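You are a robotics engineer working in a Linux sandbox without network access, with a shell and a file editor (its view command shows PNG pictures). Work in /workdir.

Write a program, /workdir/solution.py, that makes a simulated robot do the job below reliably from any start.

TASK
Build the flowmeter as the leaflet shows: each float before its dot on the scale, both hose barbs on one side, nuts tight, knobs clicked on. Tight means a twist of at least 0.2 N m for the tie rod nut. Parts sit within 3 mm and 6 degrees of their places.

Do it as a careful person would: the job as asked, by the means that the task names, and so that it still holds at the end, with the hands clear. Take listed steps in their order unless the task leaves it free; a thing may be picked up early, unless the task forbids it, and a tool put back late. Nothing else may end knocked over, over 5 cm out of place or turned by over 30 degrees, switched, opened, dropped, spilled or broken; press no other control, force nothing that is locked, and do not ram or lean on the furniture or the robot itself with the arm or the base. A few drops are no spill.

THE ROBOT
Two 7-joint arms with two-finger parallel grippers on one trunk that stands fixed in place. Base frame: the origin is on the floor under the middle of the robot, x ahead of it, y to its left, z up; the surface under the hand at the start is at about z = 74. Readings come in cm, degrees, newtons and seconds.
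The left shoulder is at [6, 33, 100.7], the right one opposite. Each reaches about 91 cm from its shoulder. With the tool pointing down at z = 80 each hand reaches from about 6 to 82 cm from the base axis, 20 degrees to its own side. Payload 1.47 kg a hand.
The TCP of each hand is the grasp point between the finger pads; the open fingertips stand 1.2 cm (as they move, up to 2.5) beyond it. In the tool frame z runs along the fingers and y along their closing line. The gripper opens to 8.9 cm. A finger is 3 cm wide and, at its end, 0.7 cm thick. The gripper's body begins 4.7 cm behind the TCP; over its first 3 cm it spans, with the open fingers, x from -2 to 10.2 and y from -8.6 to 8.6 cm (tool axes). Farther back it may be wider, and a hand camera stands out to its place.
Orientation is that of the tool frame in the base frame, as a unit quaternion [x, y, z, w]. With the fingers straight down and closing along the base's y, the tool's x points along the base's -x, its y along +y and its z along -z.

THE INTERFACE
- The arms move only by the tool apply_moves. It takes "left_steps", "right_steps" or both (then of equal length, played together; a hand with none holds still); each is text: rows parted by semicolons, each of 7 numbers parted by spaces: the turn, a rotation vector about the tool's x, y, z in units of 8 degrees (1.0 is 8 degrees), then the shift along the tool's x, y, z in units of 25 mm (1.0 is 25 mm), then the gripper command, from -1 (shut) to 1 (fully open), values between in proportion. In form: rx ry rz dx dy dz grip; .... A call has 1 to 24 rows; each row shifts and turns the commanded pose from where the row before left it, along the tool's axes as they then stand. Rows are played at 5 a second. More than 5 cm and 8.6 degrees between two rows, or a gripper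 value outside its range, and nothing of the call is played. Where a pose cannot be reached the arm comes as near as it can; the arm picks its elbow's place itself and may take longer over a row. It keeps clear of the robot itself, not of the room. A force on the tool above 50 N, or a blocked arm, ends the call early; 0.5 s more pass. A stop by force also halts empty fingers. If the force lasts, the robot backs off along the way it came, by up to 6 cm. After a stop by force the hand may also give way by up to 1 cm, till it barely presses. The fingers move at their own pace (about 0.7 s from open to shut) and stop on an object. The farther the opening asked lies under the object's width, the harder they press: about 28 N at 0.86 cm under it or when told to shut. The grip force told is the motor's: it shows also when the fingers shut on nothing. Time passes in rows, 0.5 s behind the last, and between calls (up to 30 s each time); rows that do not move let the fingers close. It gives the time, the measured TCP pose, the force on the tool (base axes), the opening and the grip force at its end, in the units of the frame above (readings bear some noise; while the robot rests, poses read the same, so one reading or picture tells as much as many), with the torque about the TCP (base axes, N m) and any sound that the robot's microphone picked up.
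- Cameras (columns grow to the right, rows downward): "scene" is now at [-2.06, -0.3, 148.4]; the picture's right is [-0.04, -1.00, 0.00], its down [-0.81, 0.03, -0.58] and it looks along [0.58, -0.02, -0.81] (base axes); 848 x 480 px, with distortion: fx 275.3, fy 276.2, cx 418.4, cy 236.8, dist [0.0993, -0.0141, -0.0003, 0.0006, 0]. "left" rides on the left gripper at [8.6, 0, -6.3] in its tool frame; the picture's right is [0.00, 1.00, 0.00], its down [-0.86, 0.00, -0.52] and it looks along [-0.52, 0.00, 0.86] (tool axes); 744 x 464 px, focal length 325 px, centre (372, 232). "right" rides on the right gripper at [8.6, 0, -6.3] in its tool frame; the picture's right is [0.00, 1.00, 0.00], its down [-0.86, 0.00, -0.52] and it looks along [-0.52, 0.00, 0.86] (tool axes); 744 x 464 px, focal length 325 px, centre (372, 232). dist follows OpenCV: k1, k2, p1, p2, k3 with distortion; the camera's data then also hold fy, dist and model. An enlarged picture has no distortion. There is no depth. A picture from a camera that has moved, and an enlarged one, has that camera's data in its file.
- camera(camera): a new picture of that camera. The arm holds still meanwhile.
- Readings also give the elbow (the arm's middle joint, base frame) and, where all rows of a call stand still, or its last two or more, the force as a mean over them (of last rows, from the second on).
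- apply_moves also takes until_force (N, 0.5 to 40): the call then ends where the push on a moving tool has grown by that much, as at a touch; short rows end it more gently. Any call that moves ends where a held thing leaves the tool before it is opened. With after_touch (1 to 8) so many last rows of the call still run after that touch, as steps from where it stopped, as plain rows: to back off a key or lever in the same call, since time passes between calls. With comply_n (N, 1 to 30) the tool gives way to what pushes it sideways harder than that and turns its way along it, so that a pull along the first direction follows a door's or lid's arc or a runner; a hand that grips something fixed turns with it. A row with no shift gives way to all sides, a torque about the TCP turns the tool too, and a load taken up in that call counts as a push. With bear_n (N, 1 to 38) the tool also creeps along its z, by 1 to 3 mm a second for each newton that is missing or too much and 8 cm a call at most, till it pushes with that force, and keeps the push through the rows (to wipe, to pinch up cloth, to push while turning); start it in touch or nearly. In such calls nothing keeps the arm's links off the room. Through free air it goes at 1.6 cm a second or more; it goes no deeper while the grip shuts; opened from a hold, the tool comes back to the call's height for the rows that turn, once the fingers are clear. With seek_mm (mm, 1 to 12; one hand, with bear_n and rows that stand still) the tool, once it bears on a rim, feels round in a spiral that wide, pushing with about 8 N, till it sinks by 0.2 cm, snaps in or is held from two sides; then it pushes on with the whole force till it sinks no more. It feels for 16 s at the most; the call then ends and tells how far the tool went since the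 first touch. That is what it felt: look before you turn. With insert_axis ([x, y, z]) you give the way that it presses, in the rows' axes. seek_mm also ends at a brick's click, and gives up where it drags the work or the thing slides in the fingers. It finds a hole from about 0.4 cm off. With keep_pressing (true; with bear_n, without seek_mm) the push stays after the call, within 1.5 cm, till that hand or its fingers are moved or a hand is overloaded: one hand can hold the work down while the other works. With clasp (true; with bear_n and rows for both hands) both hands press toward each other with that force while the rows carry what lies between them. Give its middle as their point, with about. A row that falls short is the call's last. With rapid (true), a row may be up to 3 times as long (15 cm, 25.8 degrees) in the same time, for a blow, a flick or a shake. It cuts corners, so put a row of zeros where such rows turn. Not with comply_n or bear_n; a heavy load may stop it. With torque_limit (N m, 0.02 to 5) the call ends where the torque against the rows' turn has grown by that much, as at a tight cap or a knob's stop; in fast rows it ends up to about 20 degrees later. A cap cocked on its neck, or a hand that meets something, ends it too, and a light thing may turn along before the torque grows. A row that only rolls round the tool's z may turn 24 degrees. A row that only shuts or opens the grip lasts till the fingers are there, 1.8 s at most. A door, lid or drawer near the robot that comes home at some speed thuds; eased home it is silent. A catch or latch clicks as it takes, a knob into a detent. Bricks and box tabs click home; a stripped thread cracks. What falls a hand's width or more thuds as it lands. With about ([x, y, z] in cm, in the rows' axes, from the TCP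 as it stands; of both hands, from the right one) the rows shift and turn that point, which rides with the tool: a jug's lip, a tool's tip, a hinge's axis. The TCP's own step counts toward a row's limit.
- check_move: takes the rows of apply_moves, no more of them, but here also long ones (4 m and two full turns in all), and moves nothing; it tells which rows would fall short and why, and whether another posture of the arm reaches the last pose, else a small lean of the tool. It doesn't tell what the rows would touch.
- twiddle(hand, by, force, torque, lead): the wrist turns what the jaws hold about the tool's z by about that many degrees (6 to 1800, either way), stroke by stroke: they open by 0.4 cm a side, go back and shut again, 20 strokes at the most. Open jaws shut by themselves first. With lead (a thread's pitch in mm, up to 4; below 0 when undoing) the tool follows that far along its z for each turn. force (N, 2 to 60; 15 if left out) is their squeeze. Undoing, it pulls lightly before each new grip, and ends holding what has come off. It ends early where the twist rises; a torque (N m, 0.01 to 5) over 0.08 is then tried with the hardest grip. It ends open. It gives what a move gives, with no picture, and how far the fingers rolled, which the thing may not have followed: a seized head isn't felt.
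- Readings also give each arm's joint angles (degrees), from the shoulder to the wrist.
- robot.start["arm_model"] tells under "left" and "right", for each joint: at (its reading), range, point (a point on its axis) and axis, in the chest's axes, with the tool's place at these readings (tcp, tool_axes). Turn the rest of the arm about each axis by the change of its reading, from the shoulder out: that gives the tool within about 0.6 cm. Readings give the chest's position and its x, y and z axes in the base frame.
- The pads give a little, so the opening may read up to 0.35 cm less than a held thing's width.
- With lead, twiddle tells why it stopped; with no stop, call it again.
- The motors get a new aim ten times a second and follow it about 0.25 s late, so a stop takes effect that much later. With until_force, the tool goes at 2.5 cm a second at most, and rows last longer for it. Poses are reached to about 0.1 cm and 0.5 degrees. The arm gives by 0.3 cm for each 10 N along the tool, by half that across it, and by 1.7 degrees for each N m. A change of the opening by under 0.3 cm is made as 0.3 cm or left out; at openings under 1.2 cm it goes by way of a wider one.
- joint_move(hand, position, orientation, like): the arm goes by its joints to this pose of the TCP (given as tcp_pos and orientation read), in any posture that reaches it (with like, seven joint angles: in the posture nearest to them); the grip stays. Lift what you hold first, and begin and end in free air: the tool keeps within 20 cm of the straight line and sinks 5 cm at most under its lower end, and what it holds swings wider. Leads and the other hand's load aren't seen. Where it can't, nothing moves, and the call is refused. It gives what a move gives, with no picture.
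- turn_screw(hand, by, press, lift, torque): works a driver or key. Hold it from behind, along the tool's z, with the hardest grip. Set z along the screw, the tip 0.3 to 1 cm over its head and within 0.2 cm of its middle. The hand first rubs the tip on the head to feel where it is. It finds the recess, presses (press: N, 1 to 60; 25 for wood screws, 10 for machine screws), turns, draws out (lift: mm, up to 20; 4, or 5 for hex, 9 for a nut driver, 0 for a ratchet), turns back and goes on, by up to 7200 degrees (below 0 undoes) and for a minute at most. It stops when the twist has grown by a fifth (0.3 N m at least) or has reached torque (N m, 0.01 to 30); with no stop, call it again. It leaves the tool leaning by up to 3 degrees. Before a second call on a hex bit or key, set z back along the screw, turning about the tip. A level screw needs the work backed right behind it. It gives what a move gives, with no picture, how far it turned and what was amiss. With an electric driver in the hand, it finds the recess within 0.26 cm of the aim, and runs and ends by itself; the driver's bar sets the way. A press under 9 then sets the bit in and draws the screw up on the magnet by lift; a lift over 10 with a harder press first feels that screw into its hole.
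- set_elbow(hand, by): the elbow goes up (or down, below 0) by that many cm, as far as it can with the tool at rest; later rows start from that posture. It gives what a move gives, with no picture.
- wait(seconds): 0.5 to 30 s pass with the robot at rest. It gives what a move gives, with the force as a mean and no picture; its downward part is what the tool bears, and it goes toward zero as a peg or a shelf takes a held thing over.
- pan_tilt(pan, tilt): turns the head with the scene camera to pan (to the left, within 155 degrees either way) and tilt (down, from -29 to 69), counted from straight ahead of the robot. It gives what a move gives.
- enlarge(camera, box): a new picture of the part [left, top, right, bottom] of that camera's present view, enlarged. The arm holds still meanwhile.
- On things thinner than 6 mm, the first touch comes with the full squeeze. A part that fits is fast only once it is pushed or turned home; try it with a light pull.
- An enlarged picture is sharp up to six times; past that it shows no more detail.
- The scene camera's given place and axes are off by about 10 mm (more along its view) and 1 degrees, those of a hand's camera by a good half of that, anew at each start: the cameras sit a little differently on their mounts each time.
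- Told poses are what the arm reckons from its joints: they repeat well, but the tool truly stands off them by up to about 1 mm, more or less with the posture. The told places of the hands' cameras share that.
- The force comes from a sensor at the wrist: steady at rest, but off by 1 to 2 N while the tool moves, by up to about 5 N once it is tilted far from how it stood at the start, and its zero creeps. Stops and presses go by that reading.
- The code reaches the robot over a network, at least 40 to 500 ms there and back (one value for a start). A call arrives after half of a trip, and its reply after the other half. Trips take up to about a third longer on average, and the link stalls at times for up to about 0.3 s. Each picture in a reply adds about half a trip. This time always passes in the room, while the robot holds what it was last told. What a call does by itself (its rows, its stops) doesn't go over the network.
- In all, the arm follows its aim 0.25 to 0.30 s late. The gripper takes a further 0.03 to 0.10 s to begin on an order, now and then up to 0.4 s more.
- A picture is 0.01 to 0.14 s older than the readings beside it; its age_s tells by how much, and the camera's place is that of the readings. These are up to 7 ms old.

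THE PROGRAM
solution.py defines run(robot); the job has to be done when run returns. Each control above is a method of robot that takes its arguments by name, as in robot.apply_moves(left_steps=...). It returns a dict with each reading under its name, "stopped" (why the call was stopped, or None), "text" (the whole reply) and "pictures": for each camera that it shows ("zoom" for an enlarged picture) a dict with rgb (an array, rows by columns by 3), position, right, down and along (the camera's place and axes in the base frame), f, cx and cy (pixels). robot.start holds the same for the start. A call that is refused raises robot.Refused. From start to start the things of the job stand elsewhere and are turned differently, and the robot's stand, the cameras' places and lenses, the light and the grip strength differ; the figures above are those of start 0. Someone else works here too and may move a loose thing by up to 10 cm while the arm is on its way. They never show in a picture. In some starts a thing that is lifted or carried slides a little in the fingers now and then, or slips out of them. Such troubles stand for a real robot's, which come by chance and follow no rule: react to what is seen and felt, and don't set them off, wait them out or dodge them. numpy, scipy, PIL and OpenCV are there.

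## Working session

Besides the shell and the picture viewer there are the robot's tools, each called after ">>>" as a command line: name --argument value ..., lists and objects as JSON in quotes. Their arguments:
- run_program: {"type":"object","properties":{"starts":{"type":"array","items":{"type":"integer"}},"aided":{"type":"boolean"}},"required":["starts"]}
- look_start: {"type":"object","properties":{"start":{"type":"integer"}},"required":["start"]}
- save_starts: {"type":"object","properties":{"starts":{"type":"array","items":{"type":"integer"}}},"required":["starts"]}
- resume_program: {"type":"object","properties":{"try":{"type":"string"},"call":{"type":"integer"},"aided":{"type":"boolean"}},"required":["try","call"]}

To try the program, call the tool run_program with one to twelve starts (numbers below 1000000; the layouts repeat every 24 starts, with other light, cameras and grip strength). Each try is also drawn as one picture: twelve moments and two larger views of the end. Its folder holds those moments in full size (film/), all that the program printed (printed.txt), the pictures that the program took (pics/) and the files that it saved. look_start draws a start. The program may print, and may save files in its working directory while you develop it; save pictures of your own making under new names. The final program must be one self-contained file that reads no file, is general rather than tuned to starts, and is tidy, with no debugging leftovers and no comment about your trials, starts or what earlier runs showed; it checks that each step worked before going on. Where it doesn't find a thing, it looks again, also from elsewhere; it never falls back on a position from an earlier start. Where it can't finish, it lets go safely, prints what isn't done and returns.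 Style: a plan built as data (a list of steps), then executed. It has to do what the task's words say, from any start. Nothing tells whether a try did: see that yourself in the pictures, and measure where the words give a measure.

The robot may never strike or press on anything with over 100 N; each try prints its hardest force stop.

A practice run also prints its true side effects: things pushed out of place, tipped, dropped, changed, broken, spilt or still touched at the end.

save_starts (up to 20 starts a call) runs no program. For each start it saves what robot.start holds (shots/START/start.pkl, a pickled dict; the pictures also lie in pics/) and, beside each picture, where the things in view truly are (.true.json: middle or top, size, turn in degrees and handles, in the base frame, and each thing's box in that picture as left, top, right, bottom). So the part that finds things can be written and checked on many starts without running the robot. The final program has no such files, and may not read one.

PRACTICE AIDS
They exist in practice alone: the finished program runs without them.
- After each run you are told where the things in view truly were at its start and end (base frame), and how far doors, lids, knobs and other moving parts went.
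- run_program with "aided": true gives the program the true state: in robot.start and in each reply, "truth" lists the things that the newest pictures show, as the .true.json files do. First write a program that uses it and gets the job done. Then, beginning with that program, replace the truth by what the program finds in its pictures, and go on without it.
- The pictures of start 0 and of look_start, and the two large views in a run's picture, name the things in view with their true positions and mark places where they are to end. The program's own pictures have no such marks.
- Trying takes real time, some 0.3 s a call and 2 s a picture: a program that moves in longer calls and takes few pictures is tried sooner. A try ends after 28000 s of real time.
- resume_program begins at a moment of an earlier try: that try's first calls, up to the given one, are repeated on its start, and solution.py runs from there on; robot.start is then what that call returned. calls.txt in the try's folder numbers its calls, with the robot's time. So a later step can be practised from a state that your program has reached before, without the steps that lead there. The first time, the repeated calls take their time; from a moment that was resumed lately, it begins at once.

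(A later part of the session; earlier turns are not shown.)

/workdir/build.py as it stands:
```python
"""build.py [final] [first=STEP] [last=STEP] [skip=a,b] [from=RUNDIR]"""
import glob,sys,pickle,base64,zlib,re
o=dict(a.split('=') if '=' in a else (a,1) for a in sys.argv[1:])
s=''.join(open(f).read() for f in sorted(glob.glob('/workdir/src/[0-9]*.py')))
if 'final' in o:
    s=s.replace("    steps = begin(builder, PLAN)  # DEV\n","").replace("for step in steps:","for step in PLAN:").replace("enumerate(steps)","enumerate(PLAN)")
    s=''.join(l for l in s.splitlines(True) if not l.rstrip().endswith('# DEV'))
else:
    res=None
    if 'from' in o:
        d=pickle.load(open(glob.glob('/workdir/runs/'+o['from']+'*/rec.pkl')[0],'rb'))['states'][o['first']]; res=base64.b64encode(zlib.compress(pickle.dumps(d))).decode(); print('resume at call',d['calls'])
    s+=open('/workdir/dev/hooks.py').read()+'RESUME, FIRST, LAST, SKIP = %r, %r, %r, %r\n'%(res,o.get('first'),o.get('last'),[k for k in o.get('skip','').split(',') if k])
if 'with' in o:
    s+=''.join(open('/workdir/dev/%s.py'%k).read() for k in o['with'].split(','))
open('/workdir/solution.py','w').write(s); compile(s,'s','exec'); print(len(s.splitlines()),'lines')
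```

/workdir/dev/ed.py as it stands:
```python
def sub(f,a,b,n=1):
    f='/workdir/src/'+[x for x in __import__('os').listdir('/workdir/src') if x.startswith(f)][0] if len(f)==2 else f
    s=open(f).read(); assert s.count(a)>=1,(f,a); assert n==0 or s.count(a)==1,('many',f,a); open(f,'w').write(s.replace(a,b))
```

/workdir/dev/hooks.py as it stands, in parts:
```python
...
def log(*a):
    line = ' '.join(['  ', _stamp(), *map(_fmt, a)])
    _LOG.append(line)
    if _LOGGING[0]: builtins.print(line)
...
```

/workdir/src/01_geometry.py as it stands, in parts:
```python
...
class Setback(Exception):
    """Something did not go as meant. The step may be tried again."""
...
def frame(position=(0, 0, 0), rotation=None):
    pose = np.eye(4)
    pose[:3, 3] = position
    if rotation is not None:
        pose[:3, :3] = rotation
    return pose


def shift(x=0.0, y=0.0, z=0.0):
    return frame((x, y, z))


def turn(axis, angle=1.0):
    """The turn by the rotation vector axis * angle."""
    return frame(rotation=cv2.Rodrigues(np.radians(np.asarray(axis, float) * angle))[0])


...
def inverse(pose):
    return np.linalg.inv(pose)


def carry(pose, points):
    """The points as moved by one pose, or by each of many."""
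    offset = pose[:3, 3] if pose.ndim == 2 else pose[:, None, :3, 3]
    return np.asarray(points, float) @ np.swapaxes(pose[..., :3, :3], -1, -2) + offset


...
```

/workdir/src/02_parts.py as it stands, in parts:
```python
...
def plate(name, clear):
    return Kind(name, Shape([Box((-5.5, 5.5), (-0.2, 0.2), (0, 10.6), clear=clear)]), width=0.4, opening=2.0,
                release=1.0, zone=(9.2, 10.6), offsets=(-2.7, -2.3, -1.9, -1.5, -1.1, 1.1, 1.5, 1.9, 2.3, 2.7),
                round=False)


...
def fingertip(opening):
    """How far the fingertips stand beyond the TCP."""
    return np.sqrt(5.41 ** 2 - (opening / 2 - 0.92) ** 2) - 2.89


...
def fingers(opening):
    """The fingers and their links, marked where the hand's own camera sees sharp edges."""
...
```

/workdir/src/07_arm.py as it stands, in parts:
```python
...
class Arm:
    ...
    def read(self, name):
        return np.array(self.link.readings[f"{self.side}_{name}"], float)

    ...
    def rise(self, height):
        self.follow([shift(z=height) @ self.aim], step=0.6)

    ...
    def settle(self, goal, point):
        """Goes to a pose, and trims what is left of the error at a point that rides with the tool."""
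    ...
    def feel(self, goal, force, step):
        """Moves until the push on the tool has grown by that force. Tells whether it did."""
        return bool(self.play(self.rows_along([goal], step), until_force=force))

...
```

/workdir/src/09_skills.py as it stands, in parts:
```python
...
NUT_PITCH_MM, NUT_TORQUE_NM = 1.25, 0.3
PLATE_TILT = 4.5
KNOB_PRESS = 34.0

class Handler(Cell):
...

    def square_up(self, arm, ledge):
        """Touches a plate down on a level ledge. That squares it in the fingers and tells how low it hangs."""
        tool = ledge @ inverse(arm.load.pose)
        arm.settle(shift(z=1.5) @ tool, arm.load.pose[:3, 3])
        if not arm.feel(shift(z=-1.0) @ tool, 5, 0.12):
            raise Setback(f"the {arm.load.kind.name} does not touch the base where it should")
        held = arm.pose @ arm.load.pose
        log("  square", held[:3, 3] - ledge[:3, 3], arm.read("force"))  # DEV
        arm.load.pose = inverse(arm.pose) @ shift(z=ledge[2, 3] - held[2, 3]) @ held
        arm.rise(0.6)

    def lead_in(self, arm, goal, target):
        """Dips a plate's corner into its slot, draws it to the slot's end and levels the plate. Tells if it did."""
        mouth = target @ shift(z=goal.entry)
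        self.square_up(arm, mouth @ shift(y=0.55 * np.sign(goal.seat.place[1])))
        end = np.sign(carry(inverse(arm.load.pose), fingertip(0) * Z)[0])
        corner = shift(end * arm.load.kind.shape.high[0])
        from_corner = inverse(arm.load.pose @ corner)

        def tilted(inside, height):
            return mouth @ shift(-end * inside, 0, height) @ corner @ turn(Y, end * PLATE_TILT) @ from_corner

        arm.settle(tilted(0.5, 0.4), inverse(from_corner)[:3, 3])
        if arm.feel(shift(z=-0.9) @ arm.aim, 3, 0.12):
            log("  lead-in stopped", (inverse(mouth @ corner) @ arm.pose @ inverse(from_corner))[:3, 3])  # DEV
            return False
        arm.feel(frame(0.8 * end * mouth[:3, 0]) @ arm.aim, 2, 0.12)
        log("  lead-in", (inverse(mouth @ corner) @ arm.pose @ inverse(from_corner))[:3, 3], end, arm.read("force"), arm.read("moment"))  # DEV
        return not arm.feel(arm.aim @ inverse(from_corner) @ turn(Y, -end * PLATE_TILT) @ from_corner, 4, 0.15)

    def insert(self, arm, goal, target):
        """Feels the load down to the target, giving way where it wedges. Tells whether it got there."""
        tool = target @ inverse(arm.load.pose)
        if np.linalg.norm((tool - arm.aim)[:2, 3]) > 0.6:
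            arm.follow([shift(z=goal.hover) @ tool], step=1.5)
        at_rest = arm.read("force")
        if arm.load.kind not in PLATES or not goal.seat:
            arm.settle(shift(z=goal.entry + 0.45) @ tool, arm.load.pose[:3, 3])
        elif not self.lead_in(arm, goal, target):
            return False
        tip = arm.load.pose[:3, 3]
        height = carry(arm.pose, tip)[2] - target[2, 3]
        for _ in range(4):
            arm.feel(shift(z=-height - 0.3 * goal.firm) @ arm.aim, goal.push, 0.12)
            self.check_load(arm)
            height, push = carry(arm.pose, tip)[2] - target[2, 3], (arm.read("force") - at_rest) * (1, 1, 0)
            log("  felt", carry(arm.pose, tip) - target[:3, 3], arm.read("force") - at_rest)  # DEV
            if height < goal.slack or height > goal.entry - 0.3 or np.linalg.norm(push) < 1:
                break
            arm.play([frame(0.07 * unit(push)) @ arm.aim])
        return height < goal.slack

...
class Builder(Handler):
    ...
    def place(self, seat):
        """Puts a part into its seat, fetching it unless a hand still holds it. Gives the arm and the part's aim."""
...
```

```bash
cd /workdir; cat > tmp/e.py <<'EOF'
exec(open('/workdir/dev/ed.py').read())
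s=open('/workdir/src/09_skills.py').read()
a=s.index('    def square_up(self'); b=s.index('    def insert(self')
s=s[:a]+'''    def lead_in(self, arm, goal, target):
        """Starts a plate in its slot, corner first, however it has slid or swung in the fingers. Tells if it did.

        The corner feels for the deck beside the slot, dips into the slot and feels for its end. That tells how the
        plate hangs, so that it can be turned level.
        """
        plate = arm.load
        end = np.sign(carry(inverse(plate.pose), fingertip(0) * Z)[0])
        to_corner = shift(end * plate.kind.shape.high[0])
        slot_end = target @ shift(z=goal.entry) @ to_corner

        def corner():
            return (inverse(slot_end) @ arm.pose @ plate.pose @ to_corner)[:3, 3]

        def hold_corner(aside, height):
            tilted = slot_end @ shift(-end * PLATE_PLAY, aside, height) @ turn(Y, end * PLATE_TILT)
            arm.settle(tilted @ inverse(plate.pose @ to_corner), (plate.pose @ to_corner)[:3, 3])

        hold_corner(0.55 * np.sign(goal.seat.place[1]), 1.8)
        if not arm.feel(shift(z=-3.0) @ arm.aim, 3, 0.13):
            raise Setback(f"the {plate.kind.name} does not touch the base where it should")
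        log("  square", corner(), arm.read("force"))  # DEV
        plate.pose = inverse(arm.pose) @ shift(z=-corner()[2]) @ arm.pose @ plate.pose
        arm.rise(0.5)
        hold_corner(0, 0.4)
        if arm.feel(shift(z=-0.9) @ arm.aim, 3, 0.12):
            log("  lead-in stopped", corner())  # DEV
            return False
        if not arm.feel(frame(2.2 * PLATE_PLAY * end * slot_end[:3, 0]) @ arm.aim, 2.5, 0.12):
            log("  lead-in found no end", corner())  # DEV
            return False
        log("  lead-in", corner(), end, arm.read("force"), arm.read("moment"))  # DEV
        beyond, _, depth = corner()
        swung = np.degrees((beyond - 0.1 * end) / plate.kind.shape.high[2])
        pivot = slot_end @ shift(z=depth)
        if arm.feel(pivot @ turn(Y, -end * PLATE_TILT - swung) @ inverse(pivot) @ arm.aim, 4, 0.15):
            log("  levelling stopped", corner())  # DEV
            return False
        plate.pose = inverse(arm.pose) @ shift(z=pivot[2, 3] - (arm.pose @ plate.pose)[2, 3]) @ arm.pose @ plate.pose
        return True

'''+s[b:]
open('/workdir/src/09_skills.py','w').write(s)
sub('09','PLATE_TILT = 4.5\n','PLATE_TILT, PLATE_PLAY = 8.0, 1.3\n')
sub('02','zone=(9.2, 10.6), offsets=(-2.7, -2.3, -1.9, -1.5, -1.1, 1.1, 1.5, 1.9, 2.3, 2.7),','zone=(8.7, 10.6), offsets=(-2.7, -2.3, -1.9, -1.5, -1.1, 1.1, 1.5, 1.9, 2.3, 2.7),')
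EOF
python tmp/e.py; timeout 550 python dev/t3.py 1 3 5 6 10 11 13 15 18 19 20 23 21 7 14 22 16 2>&1 | cut -c1-330
```

```text
1 16s seal cup 1:r 23/23 6.3  | seal cup 3:l 23/23 7.1  | nut:missing | knob:missing
3 16s seal cup 1:l 23/23 6.3  | seal cup 3:r 15/15 6.9  | nut:missing | knob:missing | knob:missing
5 14s seal cup 1:l 23/23 6.2  | seal cup 3:r 15/15 7.0 
6 16s seal cup 1:r 23/23 6.3  | seal cup 3:r 23/23 7.6  | nut:missing
10 14s seal cup 1:r 23/23 6.3  | seal cup 3:r 15/15 7.1  | flow tube 3:l 0/0 4.1  | float 1:l 30/30 4.5  | stop 3:l 23/22 6.6  | valve block:r 38/38 9.5  | knob 3:[r 22/22 4.3 0s]r 0/0 1.1 
11 24s clear block | tow 12 l23 (172->0) | seal cup 1:l 23/23 6.5  | seal cup 3:r 30/30 7.7  | stop 3:l 7/7 4.2  | nut 2:[r 0/0 1.6 1s]l 0/0 1.7  | knob 2:[r 15/15 3.8 0s]l 0/0 1.2  | knob 3:[r 15/15 4.2 1s]l 0/0 1.2 
13 19s tow 8 r15 (42->0) | seal cup 1:r 23/23 6.4  | seal cup 3:l 15/15 7.0 
15 15s seal cup 1:r 23/23 6.5  | seal cup 2:r 8/8 4.1  | seal cup 3:r 23/23 7.5  | nut:missing | knob:missing
18 19s tow 4 l23 (10->0) | seal cup 1:r 23/23 6.4  | seal cup 3:r 15/15 6.9  | float 1:l 30/30 5.4  | tube guard:r 0/0 5.2  | scale plate:r 5/0 7.4  | valve block:l 23/22 6.0  | knob 3:[l 15/15 4.5 1s]l 0/0 2.1 
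19 17s seal cup 1:l 23/23 6.3  | seal cup 3:r 23/23 7.0  | valve block:l 0/0 4.5  | knob:missing
20 12s seal cup 1:r 23/23 6.5  | seal:missing | knob:missing
23 16s seal cup 1:r 23/23 6.1  | seal cup 3:l 15/15 7.0  | flow tube 3:l 22/22 5.1  | stop 3:l 7/7 4.9 
21 23s clear block | clear cup | clear stop | tow 20 l30 (1468->154) | tow 6 r30 (154->48) | tow 6 r23 (48->0) | seal cup 1:r 23/23 6.4  | seal cup 3:r 15/15 6.7  | flow tube 3:l 22/23 4.6  | float 3:l 30/30 4.6  | stop 3:l 15/15 5.6  | tube guard:r 0/0 5.0  | scale plate:r 16/15 10.6 
7 23s clear nut | clear cup | tow 14 r23 (484->163) | tow 12 r30 (163->2) | seal cup 1:r 23/23 6.4  | seal cup 2:r 7/8 4.1  | seal cup 3:r 30/30 8.3  | stop 3:l 8/8 5.0  | knob 3:[r 15/15 4.4 0s]r 0/0 1.7 
14 22s clear block | tow 14 r23 (273->6) | tow 4 r23 (6->0) | seal cup 1:r 23/23 6.2  | seal cup 3:r 30/30 8.8  | stop 3:l 8/8 4.6  | tube guard:r 0/0 4.7  | scale plate:r 5/0 7.0 
22 23s clear block | tow 16 l23 (183->1) | seal cup 1:r 23/23 6.1  | seal cup 3:r 15/15 6.8  | stop 1:l 7/7 4.3  | stop 2:l 23/22 6.4  | stop 3:l 22/22 5.9  | tube guard:r 0/0 4.0  | scale plate:r 0/0 4.7 
16 14s seal cup 1:r 23/23 6.4  | seal cup 3:r 23/23 7.1  | flow tube 3:r 22/22 5.4  | valve block:r 15/15 6.7  | knob:missing
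```

```bash
cd /workdir; python dev/lint.py; python build.py; cp -r src old/src_018
```

```text
unused local corners in edges
unused local moved in joined
unused local at in fingers
unused local heights in likely_poses
unused local score in likely_poses
unused local view in likely_poses
unused local hue in blobs
unused local area in blobs
unused local spot in examine
unused local colour in fit_fallen
unused local seen in read_scale
unused local others in locate
unused local pixel in suspects
unused local column in __init__
unused local rise in climb
unused local column in transfer
unused local x in course
unused local bearing in course
unused local others in study
unused local others in refit
unused local seats in _dump
unused local ix in _dump
unused local o in _load
unused globals ['Ring']
unused members ['data', 'dropped']
unknown attrs ['Random', 'Refused', 'STEP', 'as_matrix', 'as_rotvec', 'col', 'equations', 'query', 'random', 'row', 'sparse_distance_matrix', 'start', 'uniform', 'write']
long 899 125
long 1017 121
2605 lines
```

>>> run_program --starts '[49,51,53,54,58,59,61,63,66,67,68,71]'

```text
start 49: the program ran to its end; ended at 1305 s after 491 calls; force stops 0; side effects: none; picture: runs/018_start49/film.png
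truly, at the start (base frame, cm): flowmeter base middle [52.0, -4.1, 82.2], turned 120.0 degrees; seal cup middle [29.8, -0.3, 75.1], turned 110.0 degrees; flow tube middle [47.7, 30.5, 80.7], turned -88.0 degrees; blue float middle [30.7, 5.2, 75.1], turned 44.0 degrees; float stop middle [54.3, 38.5, 74.9], turned -81.0 degrees; seal cup middle [33.5, -19.3, 75.1], turned -90.0 degrees; flow tube middle [48.0, 24.0, 80.7], turned -88.0 degrees; red float middle [63.6, 11.3, 75.1], turned 13.0 degrees; float stop middle [63.7, 34.7, 74.9], turned -66.0 degrees; seal cup middle [43.8, -49.6, 75.1], turned -35.0 degrees; flow tube middle [48.2, 17.5, 80.7], turned -88.0 degrees; gold float middle [41.2, 12.0, 75.1], turned 167.0 degrees; float stop middle [31.0, -6.8, 74.9], turned -148.0 degrees; scale plate middle [52.0, -26.7, 79.9], turned -78.0 degrees; tube guard middle [46.5, -27.9, 79.9], turned -78.0 degrees; valve block middle [37.4, -2.5, 75.9], turned 83.0 degrees
truly, at the end (base frame, cm): flowmeter base middle [52.0, -4.1, 82.2], turned 120.0 degrees; flow tube middle [52.2, -4.5, 81.8], turned 0.0 degrees; seal cup middle [50.4, -1.3, 77.3], turned -135.0 degrees; flow tube middle [50.4, -1.3, 81.8], turned -105.0 degrees; seal cup middle [54.1, -7.9, 77.3], turned 89.0 degrees; flow tube middle [54.1, -7.9, 81.8], turned -165.0 degrees; scale plate middle [49.8, -5.8, 81.5], turned 120.0 degrees; tube guard middle [54.5, -3.1, 81.5], turned 120.0 degrees; valve block middle [51.7, -3.7, 89.2], turned 120.0 degrees; tie rod nut middle [48.2, 2.4, 90.4], turned 82.0 degrees; tie rod nut middle [56.2, -11.5, 90.4], turned 20.0 degrees; valve knob middle [50.3, -1.3, 91.0], turned 153.0 degrees; valve knob middle [54.0, -7.9, 91.0], turned -158.0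 degrees; valve knob middle [52.2, -4.6, 91.0], turned -173.0 degrees
[491 1305s] The flowmeter is built.
[491 1305s] END cpu 180

start 51: the program ran to its end; ended at 1512 s after 509 calls; force stops 0; side effects: none; picture: runs/018_start51/film.png
truly, at the start (base frame, cm): flowmeter base middle [53.6, 1.3, 82.2], turned -90.0 degrees; seal cup middle [25.0, 11.7, 75.1], turned -153.0 degrees; flow tube middle [49.9, 38.9, 80.7], turned -81.0 degrees; blue float middle [36.0, 12.1, 75.1], turned 35.0 degrees; float stop middle [40.8, 3.0, 74.9], turned 118.0 degrees; seal cup middle [73.9, -17.9, 75.1], turned -105.0 degrees; flow tube middle [50.9, 32.4, 80.7], turned -81.0 degrees; red float middle [25.3, 17.9, 75.1], turned -150.0 degrees; float stop middle [44.7, 7.6, 74.9], turned -24.0 degrees; seal cup middle [40.4, -36.7, 75.1], turned -82.0 degrees; flow tube middle [51.9, 26.0, 80.7], turned -81.0 degrees; gold float middle [31.0, 10.4, 75.1], turned -89.0 degrees; float stop middle [30.8, 14.5, 74.9], turned -33.0 degrees; scale plate middle [55.8, -21.2, 79.9], turned -84.0 degrees; tube guard middle [50.2, -21.8, 79.9], turned -84.0 degrees; valve block middle [35.3, -5.1, 75.9], turned -178.0 degrees
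truly, at the end (base frame, cm): flowmeter base middle [53.7, 1.3, 82.2], turned -90.0 degrees; seal cup middle [53.7, 5.6, 77.3], turned -169.0 degrees; flow tube middle [53.7, -2.0, 81.8], turned -164.0 degrees; blue float middle [53.8, 5.6, 80.3], turned 14.0 degrees; float stop middle [53.7, 5.7, 87.3], turned 118.0 degrees; seal cup middle [53.7, -2.0, 77.3], turned -180.0 degrees; flow tube middle [53.7, 1.8, 81.8], turned -120.0 degrees; red float middle [53.8, 1.8, 80.3], turned -149.0 degrees; float stop middle [53.7, 1.8, 87.3], turned -38.0 degrees; seal cup middle [53.7, 1.8, 77.3], turned 12.0 degrees; flow tube middle [53.7, 5.7, 81.8], turned -165.0 degrees; gold float middle [53.7, -2.0, 80.3], turned -74.0 degrees; float stop middle [53.7, -2.0, 87.3], turned -2.0 degrees; scale plate middle [56.4, 1.9, 81.5], turned -90.0 degrees; tube guard middle [51.0, 1.9, 81.5], turned -90.0 degrees; valve block middle [53.7, 0.8, 89.2], turned -90.0 degrees
[509 1512s] The flowmeter is built.
[509 1512s] END cpu 200

start 53: the program ran to its end; ended at 1397 s after 522 calls; force stops 0; side effects: none; picture: runs/018_start53/film.png
truly, at the start (base frame, cm): flowmeter base middle [48.6, 13.4, 82.2], turned -97.0 degrees; seal cup middle [29.3, -11.0, 75.1], turned -51.0 degrees; flow tube middle [52.7, 51.1, 80.7], turned -87.0 degrees; blue float middle [27.9, 26.7, 75.1], turned 4.0 degrees; float stop middle [64.4, 25.4, 74.9], turned -117.0 degrees; seal cup middle [61.7, -9.6, 75.1], turned -83.0 degrees; flow tube middle [53.0, 44.6, 80.7], turned -87.0 degrees; red float middle [38.3, 22.0, 75.1], turned -111.0 degrees; float stop middle [38.3, 27.2, 74.9], turned 45.0 degrees; seal cup middle [62.5, 3.3, 75.1], turned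 151.0 degrees; flow tube middle [53.3, 38.1, 80.7], turned -87.0 degrees; gold float middle [33.4, 44.1, 75.1], turned -159.0 degrees; float stop middle [63.3, 12.8, 74.9], turned -37.0 degrees; scale plate middle [52.3, -11.0, 79.9], turned -113.0 degrees; tube guard middle [47.2, -8.8, 79.9], turned -113.0 degrees; valve block middle [31.2, 13.2, 75.9], turned -92.0 degrees
truly, at the end (base frame, cm): flowmeter base middle [48.6, 13.5, 82.2], turned -97.0 degrees; seal cup middle [49.2, 17.8, 77.3], turned -114.0 degrees; flow tube middle [49.3, 17.8, 81.8], turned 143.0 degrees; blue float middle [49.2, 17.8, 80.3], turned -58.0 degrees; seal cup middle [48.2, 10.2, 77.3], turned 124.0 degrees; flow tube middle [48.3, 10.2, 81.8], turned -158.0 degrees; red float middle [48.8, 14.0, 80.3], turned -107.0 degrees; seal cup middle [48.7, 14.0, 77.3], turned 174.0 degrees; flow tube middle [48.7, 14.0, 81.8], turned -113.0 degrees; gold float middle [48.2, 10.3, 80.3], turned 179.0 degrees; scale plate middle [51.4, 13.7, 81.5], turned -97.0 degrees; tube guard middle [46.0, 14.2, 81.5], turned -98.0 degrees; valve block middle [48.6, 13.0, 89.2], turned -97.0 degrees; tie rod nut middle [47.6, 6.0, 90.4], turned -145.0 degrees; tie rod nut middle [49.7, 21.9, 90.4], turned 65.0 degrees; valve knob middle [48.2, 10.2, 91.0], turned -128.0 degrees
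[26 66s] seal cup 1: the left hand did not arrive: stopped in row 13 (left hand): the held thing left the tool; the commanded pose is now the measured one
[356 900s] nut 2: the nut has slipped out of the fingers
[522 1397s] The flowmeter is built.
[522 1397s] END cpu 199

start 54: the program ran to its end; ended at 1180 s after 457 calls; force stops 0; side effects: none; picture: runs/018_start54/film.png
truly, at the start (base frame, cm): flowmeter base middle [50.9, -9.1, 82.2], turned 113.0 degrees; seal cup middle [28.5, -36.6, 75.1], turned 168.0 degrees; flow tube middle [45.3, 22.5, 80.7], turned -90.0 degrees; blue float middle [24.1, 24.3, 75.1], turned -139.0 degrees; float stop middle [30.6, -0.3, 74.9], turned -135.0 degrees; seal cup middle [47.6, -40.5, 75.1], turned -94.0 degrees; flow tube middle [45.3, 16.0, 80.7], turned -90.0 degrees; red float middle [23.1, 7.2, 75.1], turned 45.0 degrees; float stop middle [59.3, 7.6, 74.9], turned 92.0 degrees; seal cup middle [54.3, -41.9, 75.1], turned -13.0 degrees; flow tube middle [45.3, 9.5, 80.7], turned -90.0 degrees; gold float middle [56.9, 16.0, 75.1], turned 88.0 degrees; float stop middle [61.0, 31.2, 74.9], turned -32.0 degrees; scale plate middle [54.6, -29.8, 79.9], turned -82.0 degrees; tube guard middle [49.0, -30.5, 79.9], turned -82.0 degrees; valve block middle [26.9, -18.5, 75.9], turned -83.0 degrees
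truly, at the end (base frame, cm): flowmeter base middle [50.9, -9.1, 82.2], turned 113.0 degrees; seal cup middle [49.6, -6.1, 77.3], turned -152.0 degrees; flow tube middle [49.7, -6.1, 81.8], turned 7.0 degrees; blue float middle [52.6, -13.2, 80.3], turned -116.0 degrees; float stop middle [49.7, -6.1, 87.3], turned -129.0 degrees; seal cup middle [51.1, -9.6, 77.3], turned -53.0 degrees; flow tube middle [51.2, -9.6, 81.8], turned -112.0 degrees; red float middle [51.2, -9.5, 80.3], turned -16.0 degrees; float stop middle [51.1, -9.6, 87.3], turned 71.0 degrees; seal cup middle [52.5, -13.1, 77.3], turned 114.0 degrees; flow tube middle [52.5, -13.1, 81.8], turned -142.0 degrees; gold float middle [49.7, -6.1, 80.3], turned 84.0 degrees; float stop middle [52.6, -13.1, 87.3], turned -70.0 degrees; scale plate middle [48.6, -10.7, 81.5], turned 113.0 degrees; tube guard middle [53.5, -8.5, 81.5], turned 113.0 degrees; valve block middle [50.7, -8.7, 89.2], turned 113.0 degrees
[392 1067s] knob 2: the knob is not where it was
[457 1180s] The flowmeter is built.
[457 1180s] END cpu 149

start 58: the program ran to its end; ended at 1276 s after 487 calls; force stops 0; side effects: none; picture: runs/018_start58/film.png
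truly, at the start (base frame, cm): flowmeter base middle [57.3, -13.0, 82.2], turned 138.0 degrees; seal cup middle [53.5, -46.0, 75.1], turned 66.0 degrees; flow tube middle [66.1, 16.9, 80.7], turned -91.0 degrees; blue float middle [75.1, 22.7, 75.1], turned 127.0 degrees; float stop middle [45.7, 10.1, 74.9], turned 118.0 degrees; seal cup middle [73.2, -11.0, 75.1], turned 2.0 degrees; flow tube middle [66.0, 10.4, 80.7], turned -91.0 degrees; red float middle [47.5, 32.9, 75.1], turned -82.0 degrees; float stop middle [81.9, 22.1, 74.9], turned 149.0 degrees; seal cup middle [47.8, -56.7, 75.1], turned 74.0 degrees; flow tube middle [65.9, 3.9, 80.7], turned -91.0 degrees; gold float middle [52.0, 22.7, 75.1], turned -15.0 degrees; float stop middle [59.6, 28.9, 74.9], turned 149.0 degrees; scale plate middle [64.8, -33.2, 79.9], turned -87.0 degrees; tube guard middle [59.2, -33.6, 79.9], turned -87.0 degrees; valve block middle [73.0, 4.3, 75.9], turned -89.0 degrees
truly, at the end (base frame, cm): flowmeter base middle [57.3, -13.0, 82.2], turned 137.0 degrees; seal cup middle [57.6, -13.3, 77.3], turned 85.0 degrees; flow tube middle [54.9, -10.9, 81.8], turned 17.0 degrees; float stop middle [60.5, -15.9, 87.3], turned 62.0 degrees; seal cup middle [60.5, -15.9, 77.3], turned -11.0 degrees; flow tube middle [57.6, -13.3, 81.8], turned 2.0 degrees; float stop middle [54.9, -10.8, 87.3], turned 120.0 degrees; seal cup middle [54.8, -10.8, 77.3], turned 137.0 degrees; flow tube middle [60.5, -15.9, 81.8], turned -161.0 degrees; gold float middle [54.9, -10.9, 80.3], turned -133.0 degrees; float stop middle [57.6, -13.3, 87.3], turned 106.0 degrees; scale plate middle [55.9, -15.4, 81.5], turned 137.0 degrees; tube guard middle [59.5, -11.4, 81.5], turned 137.0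 degrees; valve block middle [56.9, -12.7, 89.2], turned 137.0 degrees; tie rod nut middle [51.8, -8.0, 90.4], turned 119.0 degrees; tie rod nut middle [63.5, -18.8, 90.4], turned -51.0 degrees
[282 593s] valve block: the right hand did not arrive: it fell short
[283 595s] valve block: the right hand did not arrive: it fell short
[487 1276s] The flowmeter is built.
[487 1276s] END cpu 149

start 59: the program ran to its end; ended at 1545 s after 606 calls; force stops 0; side effects: none; picture: runs/018_start59/film.png
truly, at the start (base frame, cm): flowmeter base middle [62.3, 14.0, 82.2], turned 88.0 degrees; seal cup middle [43.6, -19.1, 75.1], turned -60.0 degrees; flow tube middle [63.2, 43.6, 80.7], turned -91.0 degrees; blue float middle [44.8, 19.9, 75.1], turned -108.0 degrees; float stop middle [72.7, 6.2, 74.9], turned 109.0 degrees; seal cup middle [49.7, -25.1, 75.1], turned 138.0 degrees; flow tube middle [63.1, 37.1, 80.7], turned -91.0 degrees; red float middle [73.0, 21.7, 75.1], turned 97.0 degrees; float stop middle [72.3, 34.9, 74.9], turned 19.0 degrees; seal cup middle [79.9, -18.6, 75.1], turned -76.0 degrees; flow tube middle [63.0, 30.6, 80.7], turned -91.0 degrees; gold float middle [62.0, 56.2, 75.1], turned 172.0 degrees; float stop middle [68.3, 45.8, 74.9], turned -62.0 degrees; scale plate middle [64.3, -18.8, 79.9], turned -77.0 degrees; tube guard middle [58.8, -20.0, 79.9], turned -77.0 degrees; valve block middle [48.8, 4.5, 75.9], turned 120.0 degrees
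truly, at the end (base frame, cm): flowmeter base middle [54.8, 9.8, 82.2], turned 50.0 degrees; seal cup middle [52.0, 6.5, 77.3], turned 141.0 degrees; blue float middle [52.0, 6.5, 80.3], turned -85.0 degrees; seal cup middle [54.6, 9.4, 77.3], turned -175.0 degrees; seal cup middle [57.0, 12.3, 77.3], turned -85.0 degrees; flow tube middle [52.0, 6.6, 81.8], turned -55.0 degrees; scale plate middle [52.4, 11.1, 81.5], turned 50.0 degrees; tube guard middle [56.5, 7.6, 81.5], turned 50.0 degrees; valve block middle [55.2, 10.2, 89.2], turned 50.0 degrees; tie rod nut middle [49.3, 3.3, 90.4], turned 73.0 degrees; tie rod nut middle [59.7, 15.5, 90.4], turned -60.0 degrees; valve knob middle [52.1, 6.6, 91.0], turned -126.0 degrees; valve knob middle [57.0, 12.4, 91.0], turned 86.0 degrees; valve knob middle [54.5, 9.5, 91.0], turned 134.0 degrees
[271 573s] float stop 3: the float stop is not where it was
[372 785s] valve block: the left hand did not arrive: stopped in row 9 (left hand): the held thing left the tool; the commanded pose is now the measured one
[606 1545s] The flowmeter is built.
[606 1545s] END cpu 220

start 61: the program ran to its end; ended at 2033 s after 814 calls; force stops 0; side effects: none; picture: runs/018_start61/film.png
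truly, at the start (base frame, cm): flowmeter base middle [58.6, -5.0, 82.2], turned -161.0 degrees; seal cup middle [56.2, -44.6, 75.1], turned -54.0 degrees; flow tube middle [55.2, 29.7, 80.7], turned -95.0 degrees; blue float middle [67.0, 8.6, 75.1], turned -75.0 degrees; float stop middle [40.1, 37.2, 74.9], turned 133.0 degrees; seal cup middle [48.3, -19.5, 75.1], turned -168.0 degrees; flow tube middle [54.7, 23.2, 80.7], turned -95.0 degrees; red float middle [34.2, 29.1, 75.1], turned 60.0 degrees; float stop middle [72.4, 7.8, 74.9], turned -120.0 degrees; seal cup middle [34.8, -31.0, 75.1], turned 84.0 degrees; flow tube middle [54.1, 16.7, 80.7], turned -95.0 degrees; gold float middle [69.6, 22.7, 75.1], turned 116.0 degrees; float stop middle [68.7, 32.6, 74.9], turned 92.0 degrees; scale plate middle [68.3, -27.8, 79.9], turned -120.0 degrees; tube guard middle [63.5, -24.9, 79.9], turned -120.0 degrees; valve block middle [36.1, 0.5, 75.9], turned 88.0 degrees
truly, at the end (base frame, cm): flowmeter base middle [52.2, -5.5, 82.2], turned -175.0 degrees; seal cup middle [49.0, -5.8, 77.3], turned -26.0 degrees; flow tube middle [49.0, -5.8, 81.8], turned -131.0 degrees; blue float middle [56.6, -5.3, 80.3], turned -79.0 degrees; float stop middle [52.8, -5.6, 87.3], turned 50.0 degrees; seal cup middle [56.5, -5.2, 77.3], turned -41.0 degrees; flow tube middle [56.6, -5.2, 81.8], turned 109.0 degrees; red float middle [52.8, -5.5, 80.3], turned 35.0 degrees; float stop middle [49.0, -5.8, 87.3], turned 144.0 degrees; seal cup middle [52.7, -5.5, 77.3], turned -25.0 degrees; flow tube middle [52.8, -5.6, 81.8], turned -115.0 degrees; gold float middle [49.0, -5.8, 80.3], turned 67.0 degrees; float stop middle [56.6, -5.2, 87.3], turned 37.0 degrees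; scale plate middle [58.7, -14.8, 76.0], turned -156.0 degrees; tube guard middle [52.6, -2.8, 81.5], turned -175.0 degrees; valve block middle [36.1, 0.5, 75.9], turned 88.0 degrees
[25 56s] seal cup 1: the seal cup is not where it was
[52 106s] seal cup 2: the right hand did not arrive: stopped in row 4 (right hand): the held thing left the tool; the commanded pose is now the measured one
[251 501s] float stop 3: the left hand did not arrive: stopped in row 14 (left hand): the held thing left the tool; the commanded pose is now the measured one
[273 550s] float stop 3: the right hand did not arrive: stopped in row 6 (right hand): the held thing left the tool; the commanded pose is now the measured one
[331 663s] float stop 3: the float stop does not go in
[379 748s] float stop 3: the float stop does not go in
[456 905s] scale plate: the right hand did not arrive: stopped in row 13 (right hand): the held thing left the tool; the commanded pose is now the measured one
[489 996s] scale plate: no scale plate is to be found
[521 1092s] scale plate: no scale plate is to be found
[553 1213s] scale plate: no scale plate is to be found
[585 1332s] scale plate: no scale plate is to be found
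[617 1450s] scale plate: no scale plate is to be found
[650 1565s] scale plate: no scale plate is to be found
[683 1680s] scale plate: no scale plate is to be found
[716 1779s] scale plate: no scale plate is to be found
[748 1860s] scale plate: no scale plate is to be found
[780 1942s] scale plate: no scale plate is to be found
[813 2026s] scale plate: no scale plate is to be found
[814 2033s] Not done: scale plate, valve block, nut 1, nut 2, knob 1, knob 2, knob 3, stand back
[814 2033s] END cpu 730

start 63: the program ran to its end; ended at 1500 s after 622 calls; force stops 0; side effects: none; picture: runs/018_start63/film.png
truly, at the start (base frame, cm): flowmeter base middle [35.4, -3.1, 82.2], turned 166.0 degrees; seal cup middle [29.8, -33.6, 75.1], turned -131.0 degrees; flow tube middle [45.0, 24.0, 80.7], turned -90.0 degrees; blue float middle [26.1, 28.7, 75.1], turned 9.0 degrees; float stop middle [59.7, 18.6, 74.9], turned -34.0 degrees; seal cup middle [24.2, -45.6, 75.1], turned -123.0 degrees; flow tube middle [45.0, 17.5, 80.7], turned -90.0 degrees; red float middle [54.7, 9.0, 75.1], turned -136.0 degrees; float stop middle [53.5, 33.0, 74.9], turned -86.0 degrees; seal cup middle [47.5, -14.9, 75.1], turned -89.0 degrees; flow tube middle [45.0, 11.0, 80.7], turned -90.0 degrees; gold float middle [59.2, 24.0, 75.1], turned 4.0 degrees; float stop middle [24.2, 10.0, 74.9], turned -22.0 degrees; scale plate middle [53.7, -40.0, 79.9], turned -120.0 degrees; tube guard middle [48.9, -37.1, 79.9], turned -120.0 degrees; valve block middle [56.3, -11.5, 75.9], turned -106.0 degrees
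truly, at the end (base frame, cm): flowmeter base middle [35.5, -3.1, 82.2], turned 166.0 degrees; seal cup middle [36.0, -3.2, 77.3], turned -132.0 degrees; seal cup middle [32.3, -2.2, 77.3], turned -130.0 degrees; seal cup middle [39.7, -4.1, 77.3], turned 47.0 degrees; scale plate middle [35.4, -5.8, 81.5], turned 166.0 degrees; tube guard middle [36.7, -0.6, 81.5], turned 166.0 degrees; valve block middle [35.0, -3.0, 89.2], turned 166.0 degrees; tie rod nut middle [43.7, -5.1, 90.4], turned 83.0 degrees; tie rod nut middle [28.2, -1.2, 90.4], turned -158.0 degrees; valve knob middle [36.0, -3.2, 91.0], turned -70.0 degrees; valve knob middle [39.7, -4.1, 91.0], turned 77.0 degrees; valve knob middle [32.3, -2.3, 91.0], turned -127.0 degrees
[65 140s] seal cup 3: the right hand did not arrive: stopped in row 14 (right hand): the held thing left the tool; the commanded pose is now the measured one
[209 427s] float stop 1: the left hand did not arrive: stopped in row 15 (left hand): the held thing left the tool; the commanded pose is now the measured one
[273 538s] float stop 1: the float stop does not go in
[325 622s] float stop 1: the float stop does not go in
[622 1500s] The flowmeter is built.
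[622 1500s] END cpu 214

start 66: the program ran to its end; ended at 1436 s after 512 calls; force stops 0; side effects: none; picture: runs/018_start66/film.png
truly, at the start (base frame, cm): flowmeter base middle [61.6, -4.8, 82.2], turned 79.0 degrees; seal cup middle [55.3, 12.5, 75.1], turned 12.0 degrees; flow tube middle [70.0, 39.0, 80.7], turned -90.0 degrees; blue float middle [85.1, 34.4, 75.1], turned -124.0 degrees; float stop middle [64.4, 17.9, 74.9], turned -109.0 degrees; seal cup middle [63.0, -40.0, 75.1], turned 105.0 degrees; flow tube middle [70.0, 32.5, 80.7], turned -90.0 degrees; red float middle [50.6, 24.5, 75.1], turned 158.0 degrees; float stop middle [63.6, 12.2, 74.9], turned -4.0 degrees; seal cup middle [66.1, -28.0, 75.1], turned 2.0 degrees; flow tube middle [70.0, 26.0, 80.7], turned -90.0 degrees; gold float middle [59.8, 11.4, 75.1], turned -175.0 degrees; float stop middle [71.4, 6.4, 74.9], turned 63.0 degrees; scale plate middle [77.9, -21.3, 79.9], turned -98.0 degrees; tube guard middle [72.4, -20.5, 79.9], turned -98.0 degrees; valve block middle [79.2, 18.3, 75.9], turned 105.0 degrees
truly, at the end (base frame, cm): flowmeter base middle [59.8, -3.6, 82.2], turned 91.0 degrees; seal cup middle [60.0, -7.9, 77.3], turned 87.0 degrees; blue float middle [60.1, -7.9, 80.3], turned -169.0 degrees; flow tube middle [59.8, -4.2, 81.8], turned -14.0 degrees; flow tube middle [60.0, -7.9, 81.8], turned -134.0 degrees; scale plate middle [57.2, -4.1, 81.5], turned 91.0 degrees; tube guard middle [62.6, -4.1, 81.5], turned 91.0 degrees; valve block middle [59.8, -3.1, 89.2], turned 91.0 degrees; tie rod nut middle [59.7, 3.9, 90.4], turned 131.0 degrees; tie rod nut middle [60.0, -12.1, 90.4], turned 6.0 degrees; valve knob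 middle [59.8, -4.1, 91.0], turned 32.0 degrees; valve knob middle [59.8, -0.3, 91.0], turned 144.0 degrees; valve knob middle [59.9, -7.9, 91.0], turned -151.0 degrees
[54 135s] seal cup 2: the seal cup is not where it was
[461 1332s] knob 3: the knob is not where it was
[512 1436s] The flowmeter is built.
[512 1436s] END cpu 169

start 67: the program ran to its end; ended at 2134 s after 754 calls; force stops 0; side effects: none; picture: runs/018_start67/film.png
truly, at the start (base frame, cm): flowmeter base middle [48.5, -4.5, 82.2], turned -88.0 degrees; seal cup middle [58.8, -6.9, 75.1], turned 104.0 degrees; flow tube middle [50.0, 29.0, 80.7], turned -90.0 degrees; blue float middle [42.3, 36.0, 75.1], turned 180.0 degrees; float stop middle [65.2, 30.9, 74.9], turned -131.0 degrees; seal cup middle [29.3, -21.8, 75.1], turned 169.0 degrees; flow tube middle [50.0, 22.5, 80.7], turned -90.0 degrees; red float middle [56.8, -1.3, 75.1], turned -37.0 degrees; float stop middle [63.4, 1.4, 74.9], turned -116.0 degrees; seal cup middle [39.5, -41.8, 75.1], turned 175.0 degrees; flow tube middle [50.0, 16.0, 80.7], turned -90.0 degrees; gold float middle [42.9, 39.3, 75.1], turned -103.0 degrees; float stop middle [64.9, 16.7, 74.9], turned 31.0 degrees; scale plate middle [63.4, -30.5, 79.9], turned -80.0 degrees; tube guard middle [57.9, -31.4, 79.9], turned -80.0 degrees; valve block middle [38.2, -0.4, 75.9], turned 97.0 degrees
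truly, at the end (base frame, cm): flowmeter base middle [48.5, -4.5, 82.2], turned -88.0 degrees; seal cup middle [48.5, -4.0, 77.3], turned 107.0 degrees; flow tube middle [48.5, -4.1, 81.8], turned -148.0 degrees; blue float middle [48.4, -0.2, 80.3], turned 167.0 degrees; float stop middle [48.4, -0.1, 87.3], turned -159.0 degrees; seal cup middle [48.3, -0.2, 77.3], turned -121.0 degrees; flow tube middle [48.3, -0.2, 81.8], turned 172.0 degrees; red float middle [48.6, -4.2, 80.3], turned -60.0 degrees; float stop middle [48.6, -7.9, 87.3], turned -129.0 degrees; seal cup middle [48.6, -7.8, 77.3], turned -42.0 degrees; flow tube middle [48.6, -7.9, 81.8], turned -133.0 degrees; gold float middle [48.7, -8.0, 80.3], turned -135.0 degrees; float stop middle [48.5, -4.1, 87.3], turned 18.0 degrees; scale plate middle [63.7, -32.4, 79.9], turned -80.0 degrees; tube guard middle [45.7, -4.0, 81.5], turned -88.0 degrees; valve block middle [38.2, -0.4, 75.9], turned 97.0 degrees
[52 115s] seal cup 3: the right hand did not arrive: stopped in row 10 (right hand): the held thing left the tool; the commanded pose is now the measured one
[268 558s] scale plate: the scale plate has slipped out of the fingers
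[302 654s] scale plate: no scale plate is to be found
[342 776s] scale plate: no scale plate is to be found
[386 910s] scale plate: no scale plate is to be found
[433 1052s] scale plate: no scale plate is to be found
[474 1172s] scale plate: no scale plate is to be found
[520 1320s] scale plate: no scale plate is to be found
[558 1462s] scale plate: no scale plate is to be found
[605 1637s] scale plate: no scale plate is to be found
[669 1868s] scale plate: no scale plate is to be found
[714 2019s] scale plate: no scale plate is to be found
[753 2125s] scale plate: no scale plate is to be found
[754 2133s] Not done: scale plate, valve block, nut 1, nut 2, knob 1, knob 2, knob 3, stand back
[754 2133s] END cpu 712

start 68: the program ran to its end; ended at 1300 s after 514 calls; force stops 0; side effects: none; picture: runs/018_start68/film.png
truly, at the start (base frame, cm): flowmeter base middle [52.2, -11.6, 82.2], turned -89.0 degrees; seal cup middle [33.8, -39.5, 75.1], turned 127.0 degrees; flow tube middle [51.6, 17.9, 80.7], turned -92.0 degrees; blue float middle [58.1, 3.1, 75.1], turned 20.0 degrees; float stop middle [36.3, 26.3, 74.9], turned -31.0 degrees; seal cup middle [29.2, -48.3, 75.1], turned -19.0 degrees; flow tube middle [51.4, 11.4, 80.7], turned -92.0 degrees; red float middle [60.9, -3.7, 75.1], turned 41.0 degrees; float stop middle [27.6, -19.3, 74.9], turned -20.0 degrees; seal cup middle [61.3, -20.5, 75.1], turned -161.0 degrees; flow tube middle [51.1, 4.9, 80.7], turned -92.0 degrees; gold float middle [29.4, 6.1, 75.1], turned -30.0 degrees; float stop middle [59.6, 26.9, 74.9], turned 66.0 degrees; scale plate middle [57.4, -43.4, 79.9], turned -90.0 degrees; tube guard middle [51.8, -43.4, 79.9], turned -90.0 degrees; valve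 block middle [41.4, -23.6, 75.9], turned -79.0 degrees
truly, at the end (base frame, cm): flowmeter base middle [52.2, -11.6, 82.2], turned -89.0 degrees; seal cup middle [52.2, -11.1, 77.3], turned -169.0 degrees; flow tube middle [52.3, -14.9, 81.8], turned -88.0 degrees; blue float middle [52.1, -7.3, 80.3], turned 17.0 degrees; seal cup middle [52.3, -14.9, 77.3], turned 56.0 degrees; flow tube middle [52.3, -11.1, 81.8], turned -104.0 degrees; red float middle [52.4, -11.1, 80.3], turned 3.0 degrees; seal cup middle [52.1, -7.4, 77.3], turned 53.0 degrees; flow tube middle [52.1, -7.3, 81.8], turned -118.0 degrees; gold float middle [52.4, -15.0, 80.3], turned 89.0 degrees; scale plate middle [54.9, -11.2, 81.5], turned -88.0 degrees; tube guard middle [49.5, -11.3, 81.5], turned -89.0 degrees; valve block middle [52.2, -12.2, 89.2], turned -89.0 degrees; tie rod nut middle [52.4, -19.1, 90.4], turned -139.0 degrees; tie rod nut middle [52.0, -3.1, 90.4], turned 144.0 degrees; valve knob middle [52.1, -7.4, 91.0], turned -59.0 degrees
[165 322s] float 3: the right hand did not arrive: stopped in row 15 (right hand): the held thing left the tool; the commanded pose is now the measured one
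[233 461s] float stop 3: the right hand did not arrive: stopped in row 24 (right hand): the held thing left the tool; the commanded pose is now the measured one
[241 476s] float stop 3: the float stop is not where it was
[352 696s] nut 1: the nut has slipped out of the fingers
[408 1097s] knob 1: the right hand did not arrive: stopped in row 7 (right hand): the held thing left the tool; the commanded pose is now the measured one
[514 1300s] The flowmeter is built.
[514 1300s] END cpu 170

start 71: the program ran to its end; ended at 1421 s after 491 calls; force stops 0; side effects: none; picture: runs/018_start71/film.png
truly, at the start (base frame, cm): flowmeter base middle [53.5, -17.0, 82.2], turned -1.0 degrees; seal cup middle [61.2, 1.8, 75.1], turned 176.0 degrees; flow tube middle [50.0, 29.0, 80.7], turned -90.0 degrees; blue float middle [65.6, 23.0, 75.1], turned -112.0 degrees; float stop middle [29.9, 23.7, 74.9], turned 40.0 degrees; seal cup middle [41.7, -51.4, 75.1], turned 84.0 degrees; flow tube middle [50.0, 22.5, 80.7], turned -90.0 degrees; red float middle [36.5, 34.9, 75.1], turned -30.0 degrees; float stop middle [43.8, 2.0, 74.9], turned 35.0 degrees; seal cup middle [35.5, -15.4, 75.1], turned 70.0 degrees; flow tube middle [50.0, 16.0, 80.7], turned -90.0 degrees; gold float middle [29.6, 28.4, 75.1], turned -156.0 degrees; float stop middle [60.8, 22.1, 74.9], turned 42.0 degrees; scale plate middle [53.2, -30.4, 79.9], turned -70.0 degrees; tube guard middle [47.9, -32.4, 79.9], turned -70.0 degrees; valve block middle [55.1, -5.2, 75.9], turned 179.0 degrees
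truly, at the end (base frame, cm): flowmeter base middle [53.5, -17.0, 82.2], turned -1.0 degrees; seal cup middle [53.0, -17.0, 77.3], turned 172.0 degrees; flow tube middle [56.8, -17.1, 81.8], turned -136.0 degrees; blue float middle [49.1, -16.8, 80.3], turned -161.0 degrees; float stop middle [49.2, -16.9, 87.3], turned 25.0 degrees; seal cup middle [49.2, -16.9, 77.3], turned 121.0 degrees; flow tube middle [53.0, -17.0, 81.8], turned -136.0 degrees; red float middle [52.9, -17.1, 80.3], turned -152.0 degrees; float stop middle [53.0, -17.0, 87.3], turned 21.0 degrees; seal cup middle [56.8, -17.0, 77.3], turned 172.0 degrees; flow tube middle [49.2, -16.9, 81.8], turned -151.0 degrees; gold float middle [56.7, -17.1, 80.3], turned 92.0 degrees; float stop middle [56.8, -17.1, 87.3], turned 56.0 degrees; scale plate middle [53.0, -14.3, 81.5], turned -1.0 degrees; tube guard middle [53.0, -19.7, 81.5], turned -1.0 degrees; valve block middle [54.0, -17.0, 89.2], turned -1.0 degrees
[491 1421s] The flowmeter is built.
[491 1421s] END cpu 175
```

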